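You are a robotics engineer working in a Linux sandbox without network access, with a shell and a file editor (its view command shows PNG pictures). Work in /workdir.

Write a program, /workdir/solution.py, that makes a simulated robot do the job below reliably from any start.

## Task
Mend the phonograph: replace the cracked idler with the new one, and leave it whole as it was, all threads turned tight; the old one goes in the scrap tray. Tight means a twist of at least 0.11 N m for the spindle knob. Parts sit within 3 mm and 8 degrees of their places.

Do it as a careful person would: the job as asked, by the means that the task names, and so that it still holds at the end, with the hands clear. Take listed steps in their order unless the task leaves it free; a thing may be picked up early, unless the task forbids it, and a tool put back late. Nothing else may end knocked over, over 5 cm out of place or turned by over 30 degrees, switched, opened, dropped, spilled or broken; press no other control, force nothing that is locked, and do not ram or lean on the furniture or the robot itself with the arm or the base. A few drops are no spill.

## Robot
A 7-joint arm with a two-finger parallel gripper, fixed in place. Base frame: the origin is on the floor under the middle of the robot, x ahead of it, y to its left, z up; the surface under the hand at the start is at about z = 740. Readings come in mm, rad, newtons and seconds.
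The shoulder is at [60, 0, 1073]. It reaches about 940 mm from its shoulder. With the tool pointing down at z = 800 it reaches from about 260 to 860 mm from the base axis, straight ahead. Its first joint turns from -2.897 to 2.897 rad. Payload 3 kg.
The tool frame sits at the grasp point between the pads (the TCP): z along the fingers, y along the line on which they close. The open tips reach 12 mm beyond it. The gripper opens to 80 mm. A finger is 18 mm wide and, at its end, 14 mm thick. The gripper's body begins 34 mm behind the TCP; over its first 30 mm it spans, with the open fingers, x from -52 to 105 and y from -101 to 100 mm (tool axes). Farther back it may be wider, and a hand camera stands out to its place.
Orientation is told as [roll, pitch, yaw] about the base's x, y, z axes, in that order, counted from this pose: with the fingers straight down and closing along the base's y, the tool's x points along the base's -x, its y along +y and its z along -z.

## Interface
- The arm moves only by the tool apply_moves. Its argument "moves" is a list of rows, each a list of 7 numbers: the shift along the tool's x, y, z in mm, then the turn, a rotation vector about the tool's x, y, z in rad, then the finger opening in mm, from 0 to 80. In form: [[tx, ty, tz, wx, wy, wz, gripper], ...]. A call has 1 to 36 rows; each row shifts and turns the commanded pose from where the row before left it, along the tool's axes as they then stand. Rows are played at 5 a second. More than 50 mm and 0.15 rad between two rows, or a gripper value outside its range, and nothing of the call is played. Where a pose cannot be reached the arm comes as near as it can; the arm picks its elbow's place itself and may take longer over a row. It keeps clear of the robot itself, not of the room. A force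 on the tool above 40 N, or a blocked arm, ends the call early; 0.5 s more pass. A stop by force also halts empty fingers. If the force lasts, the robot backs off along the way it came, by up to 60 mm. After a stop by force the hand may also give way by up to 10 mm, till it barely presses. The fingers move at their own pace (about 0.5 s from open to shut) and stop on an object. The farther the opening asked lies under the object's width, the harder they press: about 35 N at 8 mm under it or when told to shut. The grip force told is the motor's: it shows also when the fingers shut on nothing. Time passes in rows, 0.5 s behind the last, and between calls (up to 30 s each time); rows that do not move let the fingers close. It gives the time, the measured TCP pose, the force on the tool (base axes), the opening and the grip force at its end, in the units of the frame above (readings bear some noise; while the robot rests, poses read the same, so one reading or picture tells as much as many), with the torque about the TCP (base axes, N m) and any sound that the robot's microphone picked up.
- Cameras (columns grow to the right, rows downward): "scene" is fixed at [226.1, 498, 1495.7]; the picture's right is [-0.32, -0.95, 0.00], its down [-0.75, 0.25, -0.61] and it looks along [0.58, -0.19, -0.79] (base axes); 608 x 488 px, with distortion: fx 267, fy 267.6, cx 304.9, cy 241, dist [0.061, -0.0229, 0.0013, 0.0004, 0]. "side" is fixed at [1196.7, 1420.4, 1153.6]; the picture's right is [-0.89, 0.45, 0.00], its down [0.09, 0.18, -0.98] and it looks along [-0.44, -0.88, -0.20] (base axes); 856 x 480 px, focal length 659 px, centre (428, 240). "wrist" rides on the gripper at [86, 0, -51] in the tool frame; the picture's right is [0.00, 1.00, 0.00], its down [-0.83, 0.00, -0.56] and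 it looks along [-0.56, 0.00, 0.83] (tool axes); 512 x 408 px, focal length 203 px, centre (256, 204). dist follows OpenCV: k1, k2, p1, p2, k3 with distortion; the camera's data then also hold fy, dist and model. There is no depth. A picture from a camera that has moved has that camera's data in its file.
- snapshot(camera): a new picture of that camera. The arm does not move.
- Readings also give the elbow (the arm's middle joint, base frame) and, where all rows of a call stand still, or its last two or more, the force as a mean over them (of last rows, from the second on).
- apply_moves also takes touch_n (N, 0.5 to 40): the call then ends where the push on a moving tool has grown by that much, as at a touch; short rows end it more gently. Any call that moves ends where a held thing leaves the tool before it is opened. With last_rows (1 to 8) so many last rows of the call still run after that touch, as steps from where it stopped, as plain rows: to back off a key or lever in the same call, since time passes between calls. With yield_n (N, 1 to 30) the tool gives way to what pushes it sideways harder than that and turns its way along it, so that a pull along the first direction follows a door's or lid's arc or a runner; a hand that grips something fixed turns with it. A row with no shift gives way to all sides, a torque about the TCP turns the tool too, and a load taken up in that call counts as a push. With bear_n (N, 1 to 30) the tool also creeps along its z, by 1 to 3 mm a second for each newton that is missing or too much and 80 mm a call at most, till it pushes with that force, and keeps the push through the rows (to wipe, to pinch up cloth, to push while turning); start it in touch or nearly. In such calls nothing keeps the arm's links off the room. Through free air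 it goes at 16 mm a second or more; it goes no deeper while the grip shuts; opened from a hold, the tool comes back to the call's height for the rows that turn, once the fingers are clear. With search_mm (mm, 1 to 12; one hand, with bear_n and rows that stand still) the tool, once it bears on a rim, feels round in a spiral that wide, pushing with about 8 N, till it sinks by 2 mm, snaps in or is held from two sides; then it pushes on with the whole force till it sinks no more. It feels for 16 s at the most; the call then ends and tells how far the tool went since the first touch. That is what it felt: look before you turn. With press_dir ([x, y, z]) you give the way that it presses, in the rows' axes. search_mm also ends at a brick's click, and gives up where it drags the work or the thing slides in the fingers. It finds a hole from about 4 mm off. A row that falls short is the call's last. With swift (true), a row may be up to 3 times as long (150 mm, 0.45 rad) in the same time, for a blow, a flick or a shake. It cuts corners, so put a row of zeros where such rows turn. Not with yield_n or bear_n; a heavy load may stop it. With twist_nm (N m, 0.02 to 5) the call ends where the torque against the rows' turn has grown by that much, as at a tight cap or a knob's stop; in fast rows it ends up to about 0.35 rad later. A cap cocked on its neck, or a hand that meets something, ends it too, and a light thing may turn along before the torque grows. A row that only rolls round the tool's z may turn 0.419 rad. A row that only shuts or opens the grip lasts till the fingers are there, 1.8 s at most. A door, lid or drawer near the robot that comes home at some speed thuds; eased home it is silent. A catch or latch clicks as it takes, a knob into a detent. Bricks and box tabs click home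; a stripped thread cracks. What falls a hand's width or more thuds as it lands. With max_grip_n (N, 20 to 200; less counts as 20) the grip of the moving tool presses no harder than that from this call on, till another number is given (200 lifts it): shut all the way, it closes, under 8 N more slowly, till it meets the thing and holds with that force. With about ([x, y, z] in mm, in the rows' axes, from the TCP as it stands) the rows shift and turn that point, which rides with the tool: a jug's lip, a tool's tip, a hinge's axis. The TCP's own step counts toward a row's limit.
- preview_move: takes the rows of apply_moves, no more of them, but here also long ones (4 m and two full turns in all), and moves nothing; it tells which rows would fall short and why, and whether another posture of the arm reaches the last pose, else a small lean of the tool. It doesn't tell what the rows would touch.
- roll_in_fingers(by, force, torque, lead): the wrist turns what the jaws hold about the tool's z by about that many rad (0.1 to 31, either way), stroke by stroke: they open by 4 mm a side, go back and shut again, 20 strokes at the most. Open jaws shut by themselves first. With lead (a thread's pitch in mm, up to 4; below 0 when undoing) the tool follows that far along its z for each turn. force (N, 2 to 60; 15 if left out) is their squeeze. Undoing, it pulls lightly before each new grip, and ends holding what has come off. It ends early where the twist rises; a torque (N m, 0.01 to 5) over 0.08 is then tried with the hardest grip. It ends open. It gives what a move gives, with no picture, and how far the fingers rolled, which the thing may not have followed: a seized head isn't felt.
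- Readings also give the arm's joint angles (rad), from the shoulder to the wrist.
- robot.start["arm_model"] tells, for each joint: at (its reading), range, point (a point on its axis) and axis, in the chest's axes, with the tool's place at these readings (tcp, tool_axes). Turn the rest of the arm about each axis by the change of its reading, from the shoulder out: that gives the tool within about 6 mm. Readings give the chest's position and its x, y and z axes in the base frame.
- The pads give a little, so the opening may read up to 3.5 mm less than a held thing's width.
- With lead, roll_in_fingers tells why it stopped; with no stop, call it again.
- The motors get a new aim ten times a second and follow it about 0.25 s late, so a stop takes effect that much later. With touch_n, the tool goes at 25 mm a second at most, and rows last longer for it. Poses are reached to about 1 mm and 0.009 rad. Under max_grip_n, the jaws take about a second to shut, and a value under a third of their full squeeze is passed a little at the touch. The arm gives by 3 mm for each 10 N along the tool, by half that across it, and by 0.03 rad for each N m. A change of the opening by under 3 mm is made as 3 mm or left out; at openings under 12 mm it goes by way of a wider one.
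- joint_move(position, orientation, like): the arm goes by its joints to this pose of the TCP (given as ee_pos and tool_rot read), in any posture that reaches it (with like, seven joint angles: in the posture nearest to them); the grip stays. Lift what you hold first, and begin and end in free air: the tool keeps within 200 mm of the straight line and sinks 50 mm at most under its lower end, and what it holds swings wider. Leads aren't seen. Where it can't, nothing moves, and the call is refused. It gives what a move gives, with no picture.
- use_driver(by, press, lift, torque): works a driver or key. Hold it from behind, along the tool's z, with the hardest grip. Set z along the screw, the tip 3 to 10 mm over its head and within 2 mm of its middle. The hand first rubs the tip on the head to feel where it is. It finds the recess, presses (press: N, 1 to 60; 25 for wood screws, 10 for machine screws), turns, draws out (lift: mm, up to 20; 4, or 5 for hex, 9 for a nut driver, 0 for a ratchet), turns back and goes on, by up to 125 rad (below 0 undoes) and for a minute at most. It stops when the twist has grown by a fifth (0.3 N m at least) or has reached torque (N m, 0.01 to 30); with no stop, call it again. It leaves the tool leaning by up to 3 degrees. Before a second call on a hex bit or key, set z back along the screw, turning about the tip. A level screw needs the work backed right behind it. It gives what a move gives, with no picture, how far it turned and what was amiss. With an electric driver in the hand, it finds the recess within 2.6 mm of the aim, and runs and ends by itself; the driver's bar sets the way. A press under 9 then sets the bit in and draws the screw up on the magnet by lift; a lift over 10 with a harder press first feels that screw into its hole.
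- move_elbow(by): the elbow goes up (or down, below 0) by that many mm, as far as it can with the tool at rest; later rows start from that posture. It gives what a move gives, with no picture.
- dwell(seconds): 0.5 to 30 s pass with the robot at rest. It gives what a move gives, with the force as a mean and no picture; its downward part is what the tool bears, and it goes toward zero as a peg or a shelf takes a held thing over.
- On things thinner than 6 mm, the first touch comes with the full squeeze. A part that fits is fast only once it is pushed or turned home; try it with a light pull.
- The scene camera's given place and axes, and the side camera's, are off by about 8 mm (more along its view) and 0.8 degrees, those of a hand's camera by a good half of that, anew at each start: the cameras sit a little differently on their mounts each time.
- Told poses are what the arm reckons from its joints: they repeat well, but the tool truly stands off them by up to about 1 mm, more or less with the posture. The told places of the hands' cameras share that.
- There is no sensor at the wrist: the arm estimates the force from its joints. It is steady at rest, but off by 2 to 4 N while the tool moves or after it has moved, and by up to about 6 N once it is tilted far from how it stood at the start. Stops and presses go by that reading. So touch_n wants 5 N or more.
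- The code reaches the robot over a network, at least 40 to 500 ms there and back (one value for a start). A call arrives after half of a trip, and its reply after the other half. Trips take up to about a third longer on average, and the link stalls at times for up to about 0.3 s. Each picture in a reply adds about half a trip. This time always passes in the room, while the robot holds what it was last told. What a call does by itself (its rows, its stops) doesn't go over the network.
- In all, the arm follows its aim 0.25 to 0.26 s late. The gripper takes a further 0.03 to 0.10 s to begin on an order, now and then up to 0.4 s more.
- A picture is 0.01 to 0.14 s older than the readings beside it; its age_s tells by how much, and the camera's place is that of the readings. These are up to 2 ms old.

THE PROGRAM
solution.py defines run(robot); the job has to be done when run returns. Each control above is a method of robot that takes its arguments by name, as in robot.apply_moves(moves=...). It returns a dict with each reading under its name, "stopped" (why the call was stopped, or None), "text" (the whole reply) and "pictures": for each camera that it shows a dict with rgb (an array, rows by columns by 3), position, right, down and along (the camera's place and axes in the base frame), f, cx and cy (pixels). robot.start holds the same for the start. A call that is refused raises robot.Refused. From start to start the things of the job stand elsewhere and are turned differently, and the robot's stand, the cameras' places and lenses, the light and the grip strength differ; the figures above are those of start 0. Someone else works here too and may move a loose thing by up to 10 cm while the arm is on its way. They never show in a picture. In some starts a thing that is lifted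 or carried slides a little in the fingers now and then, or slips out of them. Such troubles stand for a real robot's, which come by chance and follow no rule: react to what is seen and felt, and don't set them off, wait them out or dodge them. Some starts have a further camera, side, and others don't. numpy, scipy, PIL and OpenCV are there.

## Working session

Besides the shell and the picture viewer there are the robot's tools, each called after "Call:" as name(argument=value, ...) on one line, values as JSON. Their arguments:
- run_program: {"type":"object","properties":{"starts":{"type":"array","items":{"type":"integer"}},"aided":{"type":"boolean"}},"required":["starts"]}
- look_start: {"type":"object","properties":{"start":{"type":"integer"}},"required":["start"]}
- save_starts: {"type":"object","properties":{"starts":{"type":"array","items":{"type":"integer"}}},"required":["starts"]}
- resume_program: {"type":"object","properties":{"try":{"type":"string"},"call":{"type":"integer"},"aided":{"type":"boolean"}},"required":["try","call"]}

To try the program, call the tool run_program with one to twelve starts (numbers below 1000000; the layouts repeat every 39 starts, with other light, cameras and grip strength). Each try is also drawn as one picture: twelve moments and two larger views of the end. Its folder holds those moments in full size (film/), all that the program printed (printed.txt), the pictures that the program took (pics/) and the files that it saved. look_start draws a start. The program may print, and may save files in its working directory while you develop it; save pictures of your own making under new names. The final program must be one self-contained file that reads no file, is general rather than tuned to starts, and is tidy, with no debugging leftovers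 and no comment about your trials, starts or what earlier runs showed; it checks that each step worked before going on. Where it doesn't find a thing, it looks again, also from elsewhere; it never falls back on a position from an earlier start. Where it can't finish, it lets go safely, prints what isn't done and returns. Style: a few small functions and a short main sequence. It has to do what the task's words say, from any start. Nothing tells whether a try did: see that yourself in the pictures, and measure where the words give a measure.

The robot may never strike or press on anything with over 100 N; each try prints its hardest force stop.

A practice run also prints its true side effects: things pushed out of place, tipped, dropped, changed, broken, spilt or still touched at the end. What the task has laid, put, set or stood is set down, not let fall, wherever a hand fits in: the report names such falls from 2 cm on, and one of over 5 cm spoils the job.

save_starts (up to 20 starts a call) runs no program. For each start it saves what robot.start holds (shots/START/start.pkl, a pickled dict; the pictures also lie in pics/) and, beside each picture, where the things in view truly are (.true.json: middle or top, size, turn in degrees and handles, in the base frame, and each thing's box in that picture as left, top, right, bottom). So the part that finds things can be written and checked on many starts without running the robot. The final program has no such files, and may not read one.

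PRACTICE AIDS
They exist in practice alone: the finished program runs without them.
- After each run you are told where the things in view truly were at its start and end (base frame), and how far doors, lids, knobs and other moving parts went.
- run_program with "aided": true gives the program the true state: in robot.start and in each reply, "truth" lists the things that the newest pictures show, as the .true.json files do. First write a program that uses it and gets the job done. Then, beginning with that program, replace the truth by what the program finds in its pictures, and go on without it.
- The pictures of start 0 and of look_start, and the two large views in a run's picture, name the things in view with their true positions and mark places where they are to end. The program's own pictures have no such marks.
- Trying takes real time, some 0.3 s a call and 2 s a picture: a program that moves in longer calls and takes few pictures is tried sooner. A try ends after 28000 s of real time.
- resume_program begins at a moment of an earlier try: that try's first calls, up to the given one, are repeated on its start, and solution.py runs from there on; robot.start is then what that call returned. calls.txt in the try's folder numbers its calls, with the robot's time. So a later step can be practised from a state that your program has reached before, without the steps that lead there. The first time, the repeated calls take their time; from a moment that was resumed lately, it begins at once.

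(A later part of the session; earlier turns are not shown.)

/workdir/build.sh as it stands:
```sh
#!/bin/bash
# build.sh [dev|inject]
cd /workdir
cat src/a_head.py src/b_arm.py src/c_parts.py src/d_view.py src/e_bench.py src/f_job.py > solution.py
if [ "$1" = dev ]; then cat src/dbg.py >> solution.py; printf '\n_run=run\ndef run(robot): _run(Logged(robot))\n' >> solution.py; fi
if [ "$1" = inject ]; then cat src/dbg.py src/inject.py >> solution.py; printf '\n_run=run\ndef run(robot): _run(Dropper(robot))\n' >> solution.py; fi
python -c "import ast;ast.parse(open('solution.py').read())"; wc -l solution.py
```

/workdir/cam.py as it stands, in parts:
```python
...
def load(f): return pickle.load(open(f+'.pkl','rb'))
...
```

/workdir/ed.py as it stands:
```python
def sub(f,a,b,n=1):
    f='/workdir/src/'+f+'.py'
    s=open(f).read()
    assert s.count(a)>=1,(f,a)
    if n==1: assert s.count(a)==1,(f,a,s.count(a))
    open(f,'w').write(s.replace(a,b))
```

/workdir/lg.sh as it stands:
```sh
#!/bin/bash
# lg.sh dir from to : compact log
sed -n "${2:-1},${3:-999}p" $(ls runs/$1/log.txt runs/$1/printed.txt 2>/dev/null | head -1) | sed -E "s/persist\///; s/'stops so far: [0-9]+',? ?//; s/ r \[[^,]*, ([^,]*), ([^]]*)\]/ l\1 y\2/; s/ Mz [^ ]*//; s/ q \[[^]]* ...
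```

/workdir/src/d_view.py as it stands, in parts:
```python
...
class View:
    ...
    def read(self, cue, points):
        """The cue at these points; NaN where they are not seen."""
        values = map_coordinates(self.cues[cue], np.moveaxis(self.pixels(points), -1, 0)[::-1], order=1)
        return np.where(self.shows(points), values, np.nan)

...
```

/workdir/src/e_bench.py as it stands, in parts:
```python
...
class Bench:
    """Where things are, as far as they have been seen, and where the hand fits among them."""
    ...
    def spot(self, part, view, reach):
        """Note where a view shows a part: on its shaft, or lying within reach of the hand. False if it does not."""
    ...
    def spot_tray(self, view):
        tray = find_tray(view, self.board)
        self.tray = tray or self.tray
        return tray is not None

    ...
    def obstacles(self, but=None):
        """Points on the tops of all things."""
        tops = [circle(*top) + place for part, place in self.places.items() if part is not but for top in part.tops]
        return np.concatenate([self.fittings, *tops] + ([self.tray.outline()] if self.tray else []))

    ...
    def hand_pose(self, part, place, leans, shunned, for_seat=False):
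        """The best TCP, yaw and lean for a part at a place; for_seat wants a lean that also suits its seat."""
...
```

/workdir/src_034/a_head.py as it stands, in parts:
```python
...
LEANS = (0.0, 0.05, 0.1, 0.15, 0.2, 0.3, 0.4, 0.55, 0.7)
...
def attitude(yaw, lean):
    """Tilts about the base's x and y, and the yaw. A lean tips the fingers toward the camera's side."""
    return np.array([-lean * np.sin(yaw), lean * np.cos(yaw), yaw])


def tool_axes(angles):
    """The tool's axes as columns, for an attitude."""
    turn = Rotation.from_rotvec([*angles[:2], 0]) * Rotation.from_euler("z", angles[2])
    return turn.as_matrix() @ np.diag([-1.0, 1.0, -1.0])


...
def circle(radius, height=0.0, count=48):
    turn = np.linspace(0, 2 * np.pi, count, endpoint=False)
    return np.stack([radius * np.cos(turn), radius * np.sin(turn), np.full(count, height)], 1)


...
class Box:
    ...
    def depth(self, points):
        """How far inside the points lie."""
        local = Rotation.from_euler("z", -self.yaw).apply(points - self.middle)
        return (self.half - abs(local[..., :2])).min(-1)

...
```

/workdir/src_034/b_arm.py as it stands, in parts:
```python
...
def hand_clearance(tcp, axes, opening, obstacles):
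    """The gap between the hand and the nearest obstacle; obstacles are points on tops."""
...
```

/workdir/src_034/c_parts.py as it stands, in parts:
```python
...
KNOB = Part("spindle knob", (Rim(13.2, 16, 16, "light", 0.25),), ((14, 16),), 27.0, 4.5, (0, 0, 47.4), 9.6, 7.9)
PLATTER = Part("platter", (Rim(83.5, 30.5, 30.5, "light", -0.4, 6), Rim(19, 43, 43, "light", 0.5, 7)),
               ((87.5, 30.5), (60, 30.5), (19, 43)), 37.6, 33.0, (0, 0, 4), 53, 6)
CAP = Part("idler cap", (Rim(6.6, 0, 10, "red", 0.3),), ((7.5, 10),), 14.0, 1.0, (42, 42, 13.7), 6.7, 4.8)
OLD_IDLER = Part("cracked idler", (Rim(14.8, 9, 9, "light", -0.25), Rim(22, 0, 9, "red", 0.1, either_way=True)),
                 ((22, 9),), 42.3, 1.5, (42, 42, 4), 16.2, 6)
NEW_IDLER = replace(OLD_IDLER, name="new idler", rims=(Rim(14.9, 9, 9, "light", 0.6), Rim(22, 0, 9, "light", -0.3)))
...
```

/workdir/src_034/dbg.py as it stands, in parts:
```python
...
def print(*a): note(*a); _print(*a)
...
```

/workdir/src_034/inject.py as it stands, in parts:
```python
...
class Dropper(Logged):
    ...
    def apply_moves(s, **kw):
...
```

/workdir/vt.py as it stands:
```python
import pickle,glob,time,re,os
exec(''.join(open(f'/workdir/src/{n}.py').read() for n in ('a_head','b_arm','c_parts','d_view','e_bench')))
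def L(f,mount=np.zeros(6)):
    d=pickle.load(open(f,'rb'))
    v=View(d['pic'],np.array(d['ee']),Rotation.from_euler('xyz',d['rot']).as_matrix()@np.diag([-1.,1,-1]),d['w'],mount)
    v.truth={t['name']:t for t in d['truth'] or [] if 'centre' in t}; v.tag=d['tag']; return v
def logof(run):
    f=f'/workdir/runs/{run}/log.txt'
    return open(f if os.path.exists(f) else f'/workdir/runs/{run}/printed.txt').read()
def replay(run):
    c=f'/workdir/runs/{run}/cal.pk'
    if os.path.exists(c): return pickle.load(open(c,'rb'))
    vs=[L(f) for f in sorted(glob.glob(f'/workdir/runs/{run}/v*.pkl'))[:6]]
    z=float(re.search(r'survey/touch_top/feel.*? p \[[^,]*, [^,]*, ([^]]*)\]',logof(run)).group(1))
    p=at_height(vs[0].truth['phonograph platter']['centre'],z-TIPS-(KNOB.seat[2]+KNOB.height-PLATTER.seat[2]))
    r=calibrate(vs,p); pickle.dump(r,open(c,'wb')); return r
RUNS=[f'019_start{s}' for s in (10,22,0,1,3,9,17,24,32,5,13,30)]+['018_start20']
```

```bash
cd /workdir && ls runs/034_start1001 runs/034_start1001/pics | tr '\n' ' '; echo; paste <(awk '{print $1,$2,$4}' runs/034_start1001/calls.txt) <(awk '{print $1,$2,$4}' runs/033_start104/calls.txt) | grep -n "snapshot\|elbow\|roll_in" | cut -c1-90; cat runs/034_start1001/printed.txt
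```

```text
runs/034_start1001: calls.txt film film.png pics printed.txt solution.py  runs/034_start1001/pics: 000_scene.json 000_scene.png 000_side.json 000_side.png 000_wrist.json 000_wrist.png 005_wrist.json 005_wrist.png 007_wrist.json 007_wrist.png 011_wrist.json 011_wrist.png 013_wrist.json 013_wrist.png 016_wrist.json 016_wrist.png 018_wrist.json 018_wrist.png 027_wrist.json 027_wrist.png 097_wrist.json 097_wrist.png 113_wrist.json 113_wrist.png 127_wrist.json 127_wrist.png 137_wrist.json 137_wrist.png 140_wrist.json 140_wrist.png 149_wrist.json 149_wrist.png 155_wrist.json 155_wrist.png 156_wrist.json 156_wrist.png 161_wrist.json 161_wrist.png 174_wrist.json 174_wrist.png 179_wrist.json 179_wrist.png 192_wrist.json 192_wrist.png 196_wrist.json 196_wrist.png 210_wrist.json 210_wrist.png 214_wrist.json 214_wrist.png 228_wrist.json 228_wrist.png 
3:3 17.5 apply_moves	3 20.6 snapshot
4:4 17.6 snapshot	4 24.3 apply_moves
5:5 21.1 apply_moves	5 24.5 snapshot
6:6 21.3 snapshot	6 25.7 apply_moves
8:8 23.8 apply_moves	8 27.4 snapshot
9:9 23.9 snapshot	9 29.2 apply_moves
10:10 25.6 apply_moves	10 29.4 snapshot
11:11 25.7 snapshot	11 31.2 apply_moves
12:12 27.4 apply_moves	12 31.4 snapshot
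13:13 27.5 snapshot	13 33.0 apply_moves
14:14 29.0 apply_moves	14 33.3 snapshot
15:15 29.2 snapshot	15 35.4 apply_moves
20:20 41.6 apply_moves	20 47.7 move_elbow
21:21 42.5 move_elbow	21 47.9 snapshot
22:22 42.7 snapshot	22 49.5 apply_moves
24:24 47.9 apply_moves	24 54.4 move_elbow
25:25 49.1 move_elbow	25 55.8 apply_moves
68:68 131.7 apply_moves	68 140.2 move_elbow
69:69 132.6 move_elbow	69 141.5 apply_moves
75:75 141.8 apply_moves	75 150.6 snapshot
76:76 141.9 snapshot	76 153.0 apply_moves
89:89 163.3 apply_moves	89 173.3 snapshot
90:90 163.4 snapshot	90 175.7 apply_moves
101:101 181.1 apply_moves	101 192.7 snapshot
102:102 181.2 snapshot	102 195.0 apply_moves
109:109 190.1 apply_moves	109 207.7 move_elbow
110:110 191.3 apply_moves	110 207.9 snapshot
111:111 191.4 snapshot	111 211.8 apply_moves
112:112 193.2 apply_moves	112 212.8 move_elbow
114:114 195.6 snapshot	114 216.7 apply_moves
116:116 199.3 apply_moves	116 218.1 snapshot
117:117 200.3 apply_moves	117 218.4 snapshot
119:119 202.3 apply_moves	119 224.1 move_elbow
121:121 207.2 apply_moves	121 226.2 snapshot
122:122 207.3 snapshot	122 228.1 apply_moves
127:127 213.5 snapshot	127 238.3 apply_moves
128:128 213.7 snapshot	128 239.3 move_elbow
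130:130 218.8 move_elbow	130 245.1 apply_moves
132:132 220.7 snapshot	132 247.1 apply_moves
133:133 222.6 apply_moves	133 247.3 snapshot
137:137 229.2 apply_moves	137 252.9 snapshot
139:139 233.3 move_elbow	139 256.4 apply_moves
144:144 240.8 snapshot	144 264.8 apply_moves
148:148 245.8 snapshot	148 272.4 apply_moves
149:149 247.7 apply_moves	149 272.5 snapshot
153:153 253.0 apply_moves	153 277.8 snapshot
160:160 264.2 snapshot	160 290.2 apply_moves
164:164 268.9 snapshot	164 299.0 apply_moves
165:165 269.9 apply_moves	165 299.3 snapshot
169:169 275.1 apply_moves	169 304.6 snapshot
176:176 289.0 snapshot	176 316.6 apply_moves
180:180 293.8 snapshot	180 323.0 apply_moves
182:182 297.1 apply_moves	182 324.1 snapshot
193:193 312.2 snapshot	193 345.2 apply_moves
223:223 370.6 apply_moves	223 417.1 roll_in_fingers
234:234 400.7 roll_in_fingers	
the arm was stopped (stopped in row 2: the force on the tool passed its limit at 83 N (the readings are from after the stop); the commanded pose is now the measured one); trying again
The phonograph is mended.
```

```bash
cd /workdir && sed -n 100,130p runs/034_start1001/calls.txt | tr '\n' ';'; echo; for p in 127 137 140 149; do python -c "
import json;d=json.load(open('runs/034_start1001/pics/${p}_wrist.json'));print($p,d.get('position'))"; done; ./lg.sh 033_start104 101 118 150; cat > solution.py <<'E'
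def run(robot):
    print(robot.start['text'])
E
```

```text
100 178.8 s apply_moves;101 181.1 s apply_moves;102 181.2 s snapshot;103 183.2 s apply_moves;104 184.6 s apply_moves;105 186.1 s apply_moves;106 187.2 s apply_moves;107 188.0 s apply_moves;108 189.3 s apply_moves;109 190.1 s apply_moves;110 191.3 s apply_moves;111 191.4 s snapshot;112 193.2 s apply_moves;113 195.5 s apply_moves;114 195.6 s snapshot;115 197.8 s apply_moves;116 199.3 s apply_moves;117 200.3 s apply_moves;118 201.3 s apply_moves;119 202.3 s apply_moves;120 203.8 s apply_moves;121 207.2 s apply_moves;122 207.3 s snapshot;123 208.8 s apply_moves;124 211.3 s apply_moves;125 212.4 s apply_moves;126 213.4 s apply_moves;127 213.5 s snapshot;128 213.7 s snapshot;129 217.9 s apply_moves;130 218.8 s move_elbow;
127 [612.3, 124.5, 886.6]
137 [567.0, 85.6, 968.7]
140 [612.5, 124.4, 886.7]
149 [526.7, 401.5, 922.4]
101 approach/inspect/look snapshot
102 grip/lower/feel t 195.0 p [699.3,138.9,819.1] e [-0.2,-0.1,0.1] l0.0 y0.169 F [-0.7,2.3,1.6] w 52.7 0.1 el 1268 
103 grip/lower/feel t 196.6 p [699.3,138.6,807.3] e [-0.2,-0.4,0.3] l0.0 y0.169 F [-0.1,1.9,1.2] w 52.7 0.0 el 1263 
104 grip/grip/stay t 198.2 p [699.3,138.6,807.3] e [-0.2,-0.4,0.3] l0.0 y0.167 F [-0.73,1.1,1.11] w 41.9 38.7 el 1263 
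105 take/lift/pull t 199.3 p [699.3,139.0,823.3] e [-0.2,0.0,0.3] l0.0 y0.167 F [0.4,1.3,-1.2] w 41.9 39.3 el 1271 
106 lift/rise/move t 200.4 p [699.4,139.1,833.4] e [-0.1,0.1,0.2] l0.0 y0.167 F [-0.3,1.7,-1.6] w 41.9 39.3 el 1277 
107 pass_over/rise/move t 202.0 p [699.7,139.3,872.2] e [0.2,0.3,0.2] l0.0 y0.166 F [-1.6,1.9,-2.1] w 41.9 39.6 el 1294 
108 scrap/pass_over/move t 206.3 p [598.2,456.9,871.7] e [1.0,0.2,-0.3] l0.002 y2.459 F [0.2,1.6,-0.7] w 41.9 38.6 el 1236 
109 scrap/pass_over/raise_elbow {'by': 100} t 207.7 p [598.2,456.9,872.3] e [0.7,0.1,0.4] l0.002 y2.468 F [-1.3,2.3,-1.1] w 41.9 38.7 el 1253 
110 scrap/look snapshot
111 set_down/pass_over/move t 211.8 p [597.1,455.0,798.3] e [0.7,-0.1,-0.8] l0.002 y0.569 F [-0.3,2.8,2.2] w 41.9 39.1 el 1224 
112 set_down/pass_over/raise_elbow {'by': 100} t 212.8 p [597.1,455.0,798.3] e [0.5,-0.1,-0.6] l0.003 y0.571 F [-0.2,2.6,2.2] w 41.9 38.4 el 1224 
113 set_down/lower/feel t 215.5 p [596.3,455.7,767.3] e [-0.1,0.6,9.3] l0.003 y0.573 F [-2.4,0.2,3.6] w 41.9 39.0 el 1205 ['TOUCH']
114 release/grip/stay t 216.7 p [596.3,455.7,767.3] e [-0.1,0.6,0.0] l0.003 y0.564 F [-1.66,1.07,2.08] w 51.8 0.1 el 1205 
115 scrap/rise/move t 217.9 p [595.9,455.4,837.1] e [-0.5,0.3,-0.2] l0.002 y0.564 F [-0.2,2.0,1.4] w 51.8 0.0 el 1244 
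116 scrap/look snapshot
117 scrap/inspect/look snapshot
118 travel/pass_over/move t 222.9 p [668.3,335.2,816.4] e [0.2,-0.2,0.7] l0.006 y-1.44 F [-1.4,3.3,1.6] w 51.8 0.1 el 1232 
```

Call:
resume_program(try="034_start1001", call=107, aided=true)

```text
start 1001: the program ran to its end; ended at 188 s after 0 calls; force stops 1, the hardest at 83 N; side effects: none; picture: runs/035_start1001/film.png
truly, at the start (base frame, mm): phonograph case middle [662.0, 139.0, 797.0], turned 86.0 degrees; new idler middle [667.0, 335.0, 753.0], turned 90.0 degrees; phonograph platter middle [655.0, 99.0, 814.0], turned 86.0 degrees; spindle knob middle [655.0, 99.0, 844.0], turned 86.0 degrees; scrap tray top [597.0, 455.0, 753.0], turned 90.0 degrees; phonograph leaflet middle [372.0, 125.0, 873.0], turned 90.0 degrees
truly, at the end (base frame, mm): phonograph case middle [662.0, 139.0, 797.0], turned 86.0 degrees; new idler middle [667.0, 335.0, 753.0], turned 90.0 degrees; phonograph platter middle [693.0, -171.0, 770.0], turned 81.0 degrees; idler cap middle [702.0, 53.0, 794.0], turned 85.0 degrees; spindle knob middle [626.0, -67.0, 757.0], turned -7.0 degrees; cracked idler middle [699.0, 138.0, 797.0], turned 84.0 degrees; scrap tray top [597.0, 455.0, 753.0], turned 90.0 degrees; project board middle [637.0, 125.0, 744.0], turned 90.0 degrees; phonograph leaflet middle [372.0, 125.0, 873.0], turned 90.0 degrees; scrap tray middle [597.0, 455.0, 761.0], turned 90.0 degrees
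clock: 188.0
ee_pos: [698.0, 138.3, 813.8]
tool_rot: [-0.002, 0.0, 0.164]
wrist_force: [-0.5, 2.0, 2.2]
mean force: [-0.53, 1.98, 2.1]
moment: [-0.11, 0.01, 0.0]
grip_width: 52.5
finger_force: 0.0
joint angles: [0.131, 0.672, 0.089, 1.798, -0.089, 0.675, 0.106]
elbow: [318.0, 40.9, 1269.0]
joints allow a turn about the tool's z of: [2.443, -4.189]
chest position: [0.1, -0.0, 1073.0]
chest axes: [[1.0, 0.0, 0.0], [0.0, 1.0, 0.0], [0.0, 0.0, 1.0]]
stops so far: 1, the hardest at 83 N
```

Call:
resume_program(try="034_start1001", call=106, aided=true)

```text
start 1001: the program ran to its end; ended at 187 s after 0 calls; force stops 1, the hardest at 83 N; side effects: rp worn is still touched; picture: runs/036_start1001/film.png
truly, at the start (base frame, mm): phonograph case middle [662.0, 139.0, 797.0], turned 86.0 degrees; new idler middle [667.0, 335.0, 753.0], turned 90.0 degrees; phonograph platter middle [655.0, 99.0, 814.0], turned 86.0 degrees; spindle knob middle [655.0, 99.0, 844.0], turned 86.0 degrees; scrap tray top [597.0, 455.0, 753.0], turned 90.0 degrees; phonograph leaflet middle [372.0, 125.0, 873.0], turned 90.0 degrees
truly, at the end (base frame, mm): phonograph case middle [662.0, 139.0, 797.0], turned 86.0 degrees; new idler middle [667.0, 335.0, 753.0], turned 90.0 degrees; phonograph platter middle [693.0, -171.0, 770.0], turned 81.0 degrees; idler cap middle [702.0, 53.0, 794.0], turned 85.0 degrees; spindle knob middle [626.0, -67.0, 757.0], turned -7.0 degrees; cracked idler middle [699.0, 138.0, 797.0], turned 84.0 degrees; scrap tray top [597.0, 455.0, 753.0], turned 90.0 degrees; project board middle [637.0, 125.0, 744.0], turned 90.0 degrees; phonograph leaflet middle [372.0, 125.0, 873.0], turned 90.0 degrees; scrap tray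 middle [597.0, 455.0, 761.0], turned 90.0 degrees
clock: 187.2
ee_pos: [697.9, 138.3, 813.9]
tool_rot: [0.0, 0.0, 0.164]
wrist_force: [-0.9, 1.4, 1.6]
moment: [-0.05, -0.03, 0.0]
grip_width: 42.7
finger_force: 0.0
joint angles: [0.131, 0.672, 0.089, 1.798, -0.089, 0.677, 0.105]
elbow: [317.9, 41.1, 1269.0]
joints allow a turn about the tool's z of: [2.443, -4.189]
chest position: [0.1, -0.0, 1073.0]
chest axes: [[1.0, 0.0, 0.0], [0.0, 1.0, 0.0], [0.0, 0.0, 1.0]]
stops so far: 1, the hardest at 83 N
stopped in row 2: the force on the tool passed its limit at 83 N (the readings are from after the stop); the commanded pose is now the measured one
```

Call:
resume_program(try="034_start1001", call=105, aided=true)

```text
start 1001: the program ran to its end; ended at 186 s after 0 calls; force stops 0; side effects: rp worn is still touched; picture: runs/037_start1001/film.png
truly, at the start (base frame, mm): phonograph case middle [662.0, 139.0, 797.0], turned 86.0 degrees; new idler middle [667.0, 335.0, 753.0], turned 90.0 degrees; phonograph platter middle [655.0, 99.0, 814.0], turned 86.0 degrees; spindle knob middle [655.0, 99.0, 844.0], turned 86.0 degrees; scrap tray top [597.0, 455.0, 753.0], turned 90.0 degrees; phonograph leaflet middle [372.0, 125.0, 873.0], turned 90.0 degrees
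truly, at the end (base frame, mm): phonograph case middle [662.0, 139.0, 797.0], turned 86.0 degrees; new idler middle [667.0, 335.0, 753.0], turned 90.0 degrees; phonograph platter middle [693.0, -171.0, 770.0], turned 81.0 degrees; idler cap middle [702.0, 53.0, 794.0], turned 85.0 degrees; spindle knob middle [626.0, -67.0, 757.0], turned -7.0 degrees; cracked idler middle [699.0, 138.0, 798.0], turned 86.0 degrees; scrap tray top [597.0, 455.0, 753.0], turned 90.0 degrees; project board middle [637.0, 125.0, 744.0], turned 90.0 degrees; phonograph leaflet middle [372.0, 125.0, 873.0], turned 90.0 degrees; scrap tray middle [597.0, 455.0, 761.0], turned 90.0 degrees
clock: 186.1
ee_pos: [697.5, 138.0, 806.9]
tool_rot: [0.0, 0.0, 0.164]
wrist_force: [-1.5, 1.1, 0.9]
mean force: [-1.6, 1.34, 0.89]
moment: [-0.14, -0.06, 0.03]
grip_width: 42.0
finger_force: 31.1
joint angles: [0.131, 0.684, 0.087, 1.798, -0.091, 0.663, 0.106]
elbow: [320.0, 41.9, 1266.0]
joints allow a turn about the tool's z of: [2.443, -4.189]
chest position: [0.1, -0.0, 1073.0]
chest axes: [[1.0, 0.0, 0.0], [0.0, 1.0, 0.0], [0.0, 0.0, 1.0]]
```

```bash
cd /workdir && cat > solution.py <<'E'
def show(t,r): print(t, r['clock'], r['ee_pos'], r['wrist_force'], r['moment'], r['grip_width'], r['finger_force'], r['stopped'], [l for l in r['text'].split('\n') if 'heard' in l or 'hardest' in l])
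def tr(robot):
    print('   ',[{k:v for k,v in t.items() if k in('centre','yaw','tilt','foot_top_z')} for t in robot.snapshot(camera='wrist')['truth'] if 'cracked' in t['name']])
def run(robot):
    show('start',robot.start); tr(robot)
    for i in range(8):
        show('up',robot.apply_moves(moves=[[0,0,-2,0,0,0,0]])); tr(robot)
E
```

```text
(no output)
```

Call:
resume_program(try="034_start1001", call=105, aided=true)

```text
start 1001: the program ran to its end; ended at 194 s after 17 calls; force stops 0; side effects: rp worn is still touched; picture: runs/038_start1001/film.png
truly, at the start (base frame, mm): phonograph case middle [662.0, 139.0, 797.0], turned 86.0 degrees; new idler middle [667.0, 335.0, 753.0], turned 90.0 degrees; phonograph platter middle [655.0, 99.0, 814.0], turned 86.0 degrees; spindle knob middle [655.0, 99.0, 844.0], turned 86.0 degrees; scrap tray top [597.0, 455.0, 753.0], turned 90.0 degrees; phonograph leaflet middle [372.0, 125.0, 873.0], turned 90.0 degrees
truly, at the end (base frame, mm): phonograph case middle [662.0, 139.0, 797.0], turned 86.0 degrees; new idler middle [667.0, 335.0, 753.0], turned 90.0 degrees; phonograph platter middle [693.0, -171.0, 770.0], turned 81.0 degrees; idler cap middle [702.0, 53.0, 794.0], turned 85.0 degrees; spindle knob middle [626.0, -67.0, 757.0], turned -7.0 degrees; cracked idler middle [699.0, 138.0, 813.0], turned 86.0 degrees; scrap tray top [597.0, 455.0, 753.0], turned 90.0 degrees; project board middle [637.0, 125.0, 744.0], turned 90.0 degrees; phonograph leaflet middle [372.0, 125.0, 873.0], turned 90.0 degrees; scrap tray middle [597.0, 455.0, 761.0], turned 90.0 degrees
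start 186.1 [697.5, 138.0, 806.9] [-1.5, 1.1, 0.9] [-0.14, -0.06, 0.03] 42.0 31.1 None []
    [{'centre': [699.0, 138.0, 798.0], 'yaw': 86.0, 'tilt': 0, 'foot_top_z': [793.0, 802.0]}]
up 187.1 [697.5, 138.0, 808.3] [-1.8, 1.8, 1.2] [-0.14, -0.07, 0.0] 42.0 31.1 None []
    [{'centre': [699.0, 138.0, 799.0], 'yaw': 86.0, 'tilt': 0, 'foot_top_z': [794.0, 803.0]}]
up 188.1 [697.6, 138.0, 810.9] [-0.9, -0.3, 2.7] [0.03, 0.04, -0.06] 42.0 31.2 None []
    [{'centre': [699.0, 138.0, 801.0], 'yaw': 86.0, 'tilt': 0, 'foot_top_z': [797.0, 806.0]}]
up 189.2 [697.5, 138.1, 812.5] [-1.0, 0.2, 1.8] [-0.05, -0.05, -0.02] 42.0 30.9 None []
    [{'centre': [699.0, 138.0, 803.0], 'yaw': 86.0, 'tilt': 0, 'foot_top_z': [798.0, 808.0]}]
up 190.2 [697.4, 138.1, 814.4] [-2.1, 0.1, 0.8] [0.0, -0.22, -0.05] 42.0 31.4 None []
    [{'centre': [699.0, 138.0, 805.0], 'yaw': 86.0, 'tilt': 0, 'foot_top_z': [800.0, 810.0]}]
up 191.2 [697.5, 137.8, 816.5] [-1.7, 3.6, 2.1] [-0.32, -0.18, -0.03] 42.0 30.8 None []
    [{'centre': [699.0, 138.0, 807.0], 'yaw': 86.0, 'tilt': 0, 'foot_top_z': [802.0, 811.0]}]
up 192.2 [697.2, 138.1, 818.6] [0.5, 0.6, 1.9] [0.01, 0.1, -0.03] 42.0 30.6 None []
    [{'centre': [699.0, 138.0, 809.0], 'yaw': 86.0, 'tilt': 0, 'foot_top_z': [804.0, 814.0]}]
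up 193.2 [697.3, 138.2, 820.6] [-1.9, 0.2, -0.2] [0.0, -0.22, -0.01] 42.0 30.5 None []
    [{'centre': [699.0, 138.0, 811.0], 'yaw': 86.0, 'tilt': 0, 'foot_top_z': [807.0, 816.0]}]
up 194.2 [698.5, 137.3, 822.7] [-2.6, 1.1, 0.3] [-0.14, -0.22, -0.05] 42.0 31.3 None []
    [{'centre': [699.0, 138.0, 813.0], 'yaw': 86.0, 'tilt': 0, 'foot_top_z': [808.0, 818.0]}]
```

```bash
cd /workdir && cat > solution.py <<'E'
def show(t,r): print(t, r['clock'], r['ee_pos'], r['wrist_force'], r['moment'], r['grip_width'], r['finger_force'], r['stopped'], [l for l in r['text'].split('\n') if 'heard' in l or 'hardest' in l])
def tr(robot):
    print('   ',[{k:v for k,v in t.items() if k in('centre','yaw','tilt','foot_top_z')} for t in robot.snapshot(camera='wrist')['truth'] if 'cracked' in t['name']])
def run(robot):
    for i in range(6):
        r=robot.apply_moves(moves=[[0,0,-8,0,0,0,0]]*2); show('up',r)
        if r['stopped']: tr(robot); return
        show('down',robot.apply_moves(moves=[[0,0,2,0,0,0,0]]*8))
E
```

```text
(no output)
```

Call:
resume_program(try="034_start1001", call=105, aided=true)

```text
start 1001: the program ran to its end; ended at 206 s after 12 calls; force stops 0; side effects: rp worn is still touched; picture: runs/039_start1001/film.png
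truly, at the start (base frame, mm): phonograph case middle [662.0, 139.0, 797.0], turned 86.0 degrees; new idler middle [667.0, 335.0, 753.0], turned 90.0 degrees; phonograph platter middle [655.0, 99.0, 814.0], turned 86.0 degrees; spindle knob middle [655.0, 99.0, 844.0], turned 86.0 degrees; scrap tray top [597.0, 455.0, 753.0], turned 90.0 degrees; phonograph leaflet middle [372.0, 125.0, 873.0], turned 90.0 degrees
truly, at the end (base frame, mm): phonograph case middle [662.0, 139.0, 797.0], turned 86.0 degrees; new idler middle [667.0, 335.0, 753.0], turned 90.0 degrees; phonograph platter middle [693.0, -171.0, 770.0], turned 81.0 degrees; idler cap middle [702.0, 53.0, 794.0], turned 85.0 degrees; spindle knob middle [626.0, -67.0, 757.0], turned -7.0 degrees; cracked idler middle [699.0, 138.0, 797.0], turned 86.0 degrees; scrap tray top [597.0, 455.0, 753.0], turned 90.0 degrees; project board middle [637.0, 125.0, 744.0], turned 90.0 degrees; phonograph leaflet middle [372.0, 125.0, 873.0], turned 90.0 degrees; scrap tray middle [597.0, 455.0, 761.0], turned 90.0 degrees
up 187.1 [697.6, 138.1, 822.6] [-2.3, 0.1, 1.4] [0.11, -0.18, -0.06] 42.0 31.1 None []
down 189.3 [697.5, 138.2, 807.1] [-3.0, 0.2, 3.2] [-0.02, -0.29, 0.07] 42.0 30.7 None []
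up 190.4 [697.7, 137.7, 822.7] [-0.8, 0.4, 1.7] [0.14, -0.11, -0.06] 42.0 30.9 None []
down 192.6 [698.0, 138.0, 806.9] [-1.9, 1.7, 4.3] [-0.09, 0.02, 0.06] 42.0 31.4 None []
up 193.6 [697.9, 138.2, 822.8] [-2.8, 0.8, 0.9] [0.0, -0.27, 0.01] 42.0 31.3 None []
down 195.8 [697.5, 137.9, 807.1] [-1.8, 2.1, 1.4] [-0.21, -0.17, 0.02] 42.0 31.1 None []
up 197.0 [697.6, 137.4, 823.0] [-0.5, 1.6, 2.6] [-0.14, 0.06, 0.15] 42.0 30.8 None []
down 199.2 [697.4, 137.7, 807.0] [-0.3, 2.2, 1.7] [-0.2, 0.01, 0.06] 42.0 30.7 None []
up 200.2 [697.2, 138.0, 822.9] [-0.9, 2.5, 1.1] [-0.28, -0.03, 0.06] 42.0 31.4 None []
down 202.5 [698.1, 137.5, 807.0] [-2.4, 1.2, 1.6] [0.0, -0.31, 0.04] 42.0 31.4 None []
up 203.5 [697.8, 137.8, 822.6] [-1.8, 1.8, 2.9] [-0.18, -0.11, 0.07] 42.0 30.7 None []
down 205.7 [698.0, 137.7, 807.1] [-1.0, 1.0, 0.0] [-0.07, -0.03, -0.04] 42.0 31.3 None []
```

```bash
cd /workdir && cat > solution.py <<'E'
import numpy as np
from scipy.spatial.transform import Rotation as Ro
def run(robot):
    r=robot.start; home=np.array([698.0,138.0,807.0]); rng=np.random.default_rng(1)
    def go(p,g,n=2):
        nonlocal r
        for _ in range(n):
            A=Ro.from_euler('z',0.164).as_matrix()@np.diag([-1,1,-1.])
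            d=A.T@(p-np.array(r['ee_pos'])); r=robot.apply_moves(moves=[[*(d/2),0,0,0,g]]*2)
    for k in range(48):
        off=np.array([*rng.uniform(-1.5,1.5,2),0]); step=(8,4)[k%2]; n=16//step
        r=robot.apply_moves(moves=[[0,0,0,0,0,0,52]]); go(home+off,52,1)
        r=robot.apply_moves(moves=[[0,0,0,0,0,0,0]]); p0=r['ee_pos']; w=r['grip_width']; out=[]
        for j in range(2):
            cyc=[[0,0,-step,0,0,0,0]]*n+[[0,0,step,0,0,0,0]]*n
            if step==8: cyc=cyc[:n]+[[0,0,0,0,0,0,0]]+cyc[n:]+[[0,0,0,0,0,0,0]]
            r=robot.apply_moves(moves=cyc*(36//len(cyc)))
            if r['stopped']: out.append((r['stopped'][:70],r['ee_pos'],r['grip_width'])); break
        if out or k%8==0: print(k,step,p0,w,r['wrist_force'],out)
E
```

```text
(no output)
```

Call:
resume_program(try="034_start1001", call=105, aided=true)

```text
start 1001: the program ran to its end; ended at 1030 s after 237 calls; force stops 0; side effects: rp worn is still touched; picture: runs/040_start1001/film.png
truly, at the start (base frame, mm): phonograph case middle [662.0, 139.0, 797.0], turned 86.0 degrees; new idler middle [667.0, 335.0, 753.0], turned 90.0 degrees; phonograph platter middle [655.0, 99.0, 814.0], turned 86.0 degrees; spindle knob middle [655.0, 99.0, 844.0], turned 86.0 degrees; scrap tray top [597.0, 455.0, 753.0], turned 90.0 degrees; phonograph leaflet middle [372.0, 125.0, 873.0], turned 90.0 degrees
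truly, at the end (base frame, mm): phonograph case middle [662.0, 138.0, 797.0], turned 86.0 degrees; new idler middle [667.0, 335.0, 753.0], turned 90.0 degrees; phonograph platter middle [693.0, -171.0, 770.0], turned 81.0 degrees; idler cap middle [702.0, 52.0, 794.0], turned 85.0 degrees; spindle knob middle [626.0, -67.0, 757.0], turned -7.0 degrees; cracked idler middle [699.0, 138.0, 798.0], turned 85.0 degrees; scrap tray top [597.0, 455.0, 753.0], turned 90.0 degrees; project board middle [637.0, 125.0, 744.0], turned 90.0 degrees; phonograph leaflet middle [372.0, 125.0, 873.0], turned 90.0 degrees; scrap tray middle [597.0, 455.0, 761.0], turned 90.0 degrees
0 8 [698.3, 138.7, 807.0] 42.0 [-1.5, 0.2, 2.3] []
2 8 [697.3, 137.7, 807.1] 42.0 [0.7, 1.3, 3.2] [('stopped in row 4: the held thing left the tool; the commanded pose is ', [697.2, 138.4, 818.5], 5.9)]
8 8 [696.5, 137.6, 806.8] 42.0 [-1.5, 0.3, 3.3] []
10 8 [698.7, 137.3, 806.9] 42.0 [3.1, 1.2, 2.4] [('stopped in row 29: the held thing left the tool; the commanded pose is', [699.5, 138.0, 814.6], 5.6)]
16 8 [698.4, 138.4, 806.7] 42.0 [-1.0, 1.5, 1.0] []
18 8 [696.5, 138.4, 807.0] 42.0 [-0.6, 1.3, 1.0] [('stopped in row 5: the held thing left the tool; the commanded pose is ', [696.4, 138.1, 814.6], 5.9)]
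24 8 [697.4, 137.8, 807.1] 42.0 [0.3, 0.4, 1.8] []
32 8 [699.1, 137.7, 807.3] 42.0 [-3.1, -1.4, 1.9] []
40 8 [698.7, 138.0, 806.6] 42.0 [-0.7, 1.7, 2.2] []
```

```bash
cd /workdir && cp solution_034.bak solution.py && md5sum solution.py && python - <<'E'
import glob,cv2,numpy as np
fs=sorted(glob.glob('runs/034_start1009/pics/*_wrist.png'))
print([f[-13:-10] for f in fs])
sel=fs[10:22]
ims=[]
for f in sel:
    i=cv2.resize(cv2.imread(f),None,fx=.75,fy=.75,interpolation=cv2.INTER_AREA); cv2.putText(i,f[-13:-10],(4,i.shape[0]-8),0,.6,(255,0,255),2); ims.append(i)
cv2.imwrite('m_b.png',np.vstack([np.hstack(ims[i:i+4]) for i in range(0,12,4)]))
E
```

```text
5e4ab12c4ae2173a54c26a91aca58a56  solution.py
['000', '004', '006', '010', '012', '014', '017', '025', '095', '112', '125', '137', '140', '144', '153', '159', '168', '172', '181', '186', '187', '191', '204', '208', '225', '229', '242', '247', '264']
```

View /workdir/m_b.png

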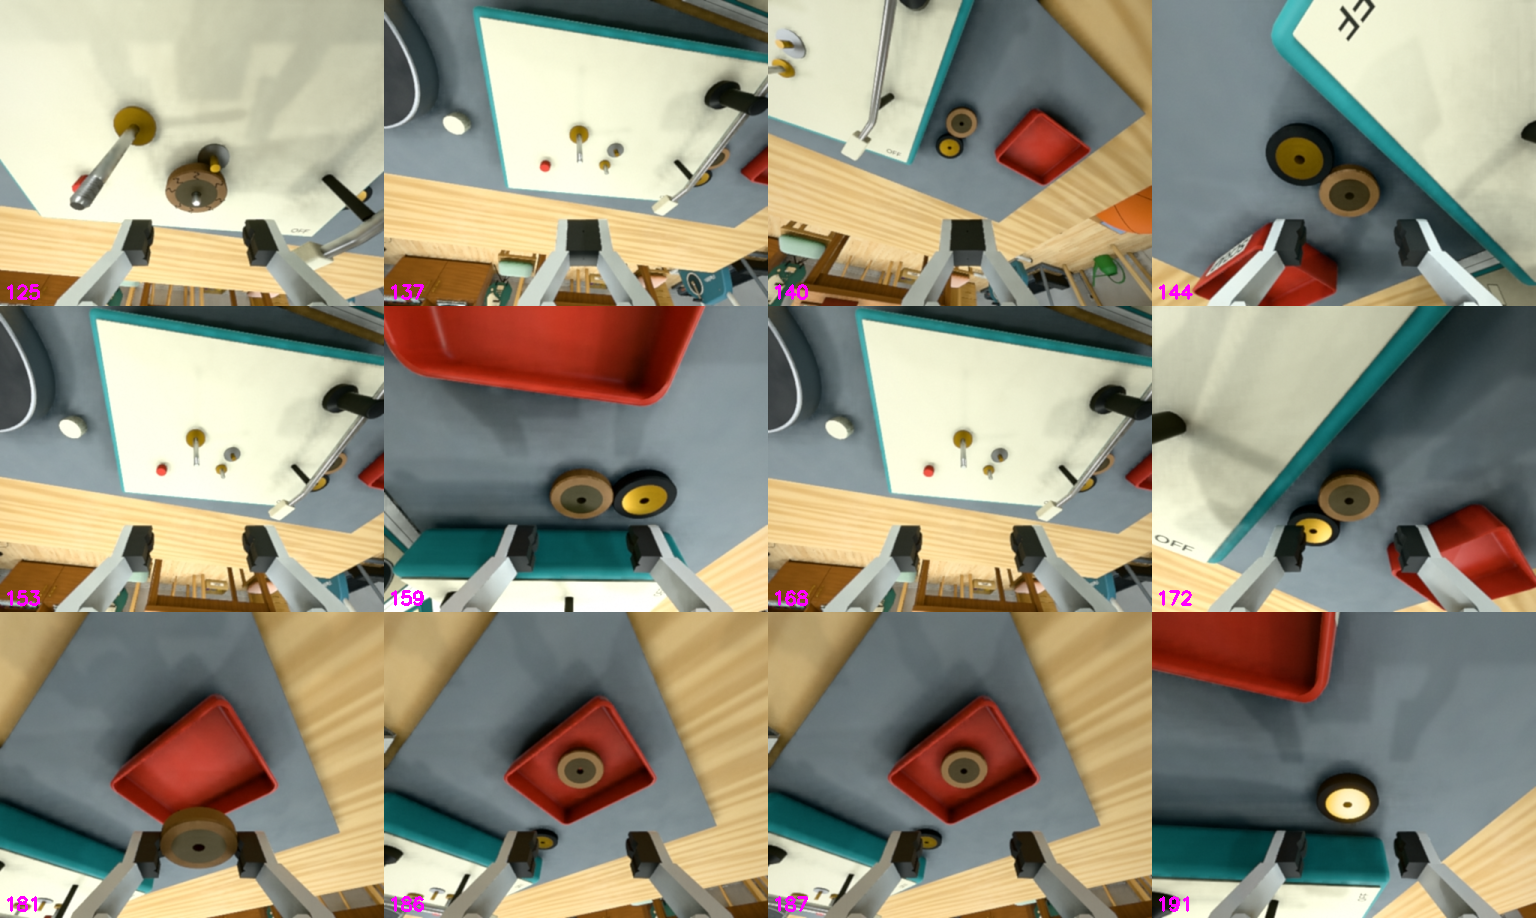

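```bash
cd /workdir && python - <<'E'
from ed import sub
sub('e_bench','''        tops = [circle(*top) + place for part, place in self.places.items() if part is not but for top in part.tops]
''','''        tops = [circle(share * radius, height) + place for part, place in self.places.items() if part is not but
                for radius, height in part.tops for share in (1.0, 0.6)]
''')
sub('c_parts','''((87.5, 30.5), (60, 30.5), (19, 43))''','''((87.5, 30.5), (19, 43))''')
E
./build.sh dev
```

```text
979 solution.py
```

Call:
run_program(starts=[1009,1001], aided=true)

```text
start 1009: the program ran to its end; ended at 388 s after 228 calls; force stops 0; side effects: none; picture: runs/041_start1009/film.png
truly, at the start (base frame, mm): phonograph case middle [667.0, 190.0, 797.0], turned 97.0 degrees; new idler middle [717.0, 385.0, 753.0], turned 90.0 degrees; phonograph platter middle [667.0, 150.0, 814.0], turned 97.0 degrees; spindle knob middle [667.0, 150.0, 844.0], turned 97.0 degrees; scrap tray top [647.0, 505.0, 753.0], turned 90.0 degrees; phonograph leaflet middle [422.0, 175.0, 873.0], turned 90.0 degrees
truly, at the end (base frame, mm): phonograph case middle [666.0, 190.0, 797.0], turned 96.0 degrees; new idler middle [702.0, 196.0, 797.0], turned 179.0 degrees; phonograph platter middle [666.0, 150.0, 814.0], turned 95.0 degrees; spindle knob middle [666.0, 150.0, 844.0], turned -26.0 degrees; cracked idler middle [647.0, 507.0, 757.0], turned -132.0 degrees; scrap tray top [647.0, 506.0, 753.0], turned 90.0 degrees; project board middle [687.0, 175.0, 744.0], turned 90.0 degrees; phonograph leaflet middle [422.0, 175.0, 873.0], turned 90.0 degrees; scrap tray middle [647.0, 506.0, 761.0], turned 90.0 degrees
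The phonograph is mended.

start 1001: the program ran to its end; ended at 390 s after 228 calls; force stops 0; side effects: none; picture: runs/041_start1001/film.png
truly, at the start (base frame, mm): phonograph case middle [662.0, 139.0, 797.0], turned 86.0 degrees; new idler middle [667.0, 335.0, 753.0], turned 90.0 degrees; phonograph platter middle [655.0, 99.0, 814.0], turned 86.0 degrees; spindle knob middle [655.0, 99.0, 844.0], turned 86.0 degrees; scrap tray top [597.0, 455.0, 753.0], turned 90.0 degrees; phonograph leaflet middle [372.0, 125.0, 873.0], turned 90.0 degrees
truly, at the end (base frame, mm): phonograph case middle [662.0, 138.0, 797.0], turned 86.0 degrees; new idler middle [698.0, 138.0, 797.0], turned -179.0 degrees; phonograph platter middle [654.0, 99.0, 814.0], turned 81.0 degrees; spindle knob middle [654.0, 99.0, 844.0], turned -35.0 degrees; cracked idler middle [596.0, 456.0, 757.0], turned 40.0 degrees; scrap tray top [597.0, 455.0, 753.0], turned 90.0 degrees; project board middle [637.0, 125.0, 744.0], turned 90.0 degrees; phonograph leaflet middle [372.0, 125.0, 873.0], turned 90.0 degrees; scrap tray middle [597.0, 455.0, 761.0], turned 90.0 degrees
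The phonograph is mended.
```

```bash
cd /workdir && cat > t12.py <<'E'
exec(open('/workdir/vt.py').read())
run='041_start1009'; mount,platter=replay(run)
v=L(sorted(glob.glob(f'/workdir/runs/{run}/v*.pkl'))[0],mount)
b=Bench(v,platter); b.spot_tray(v); b.spot(NEW_IDLER,v,400); new=b.places[NEW_IDLER]; print(new)
for p in (KNOB,PLATTER,CAP): b.places.pop(p)
for deg in range(0,360,30):
    a=np.radians(deg); p=new+45*np.array([np.cos(a),np.sin(a),0])
    if b.case.depth(p)>-22: continue
    b.places[OLD_IDLER]=p
    tcp,yaw,lean=b.hand_pose(OLD_IDLER,p,LEANS,[],for_seat=True)
    ax=tool_axes(attitude(yaw,lean))
    print(deg,'case gap',round(-b.case.depth(p)-22),'yaw',round(yaw,2),'lean',lean,'closing line vs neighbour deg',round(np.degrees(np.arccos(abs(ax[:,1]@(new-p)/45)))),'clear',round(hand_clearance(tcp,ax,52.3,b.obstacles(but=OLD_IDLER)),1))
E
python t12.py
```

```text
[719.16980817 384.23673968 749.4       ]
0 case gap 16 yaw 3.64 lean 0.1 closing line vs neighbour deg 61 clear 5.8
30 case gap 39 yaw 3.84 lean 0.15 closing line vs neighbour deg 80 clear 8.1
60 case gap 57 yaw 4.16 lean 0.4 closing line vs neighbour deg 88 clear 9.1
90 case gap 65 yaw -1.42 lean 0.1 closing line vs neighbour deg 82 clear 18.0
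120 case gap 61 yaw -0.86 lean 0.0 closing line vs neighbour deg 79 clear 9.3
150 case gap 47 yaw -1.06 lean 0.0 closing line vs neighbour deg 59 clear 7.9
180 case gap 25 yaw 2.44 lean 0.1 closing line vs neighbour deg 50 clear 3.6
210 case gap 2 yaw 1.24 lean 0.3 closing line vs neighbour deg 49 clear 1.0
```

```bash
cd /workdir && ./build.sh && awk 'length>120{print FNR}' solution.py; grep -c -i "truth\|pickle\|Logged" solution.py; md5sum solution.py; rm -rf src_042; cp -r src src_042; cp solution.py solution_042.bak
```

```text
947 solution.py
0
139c49a13a14c4379ad58efdd49c9997  solution.py
```

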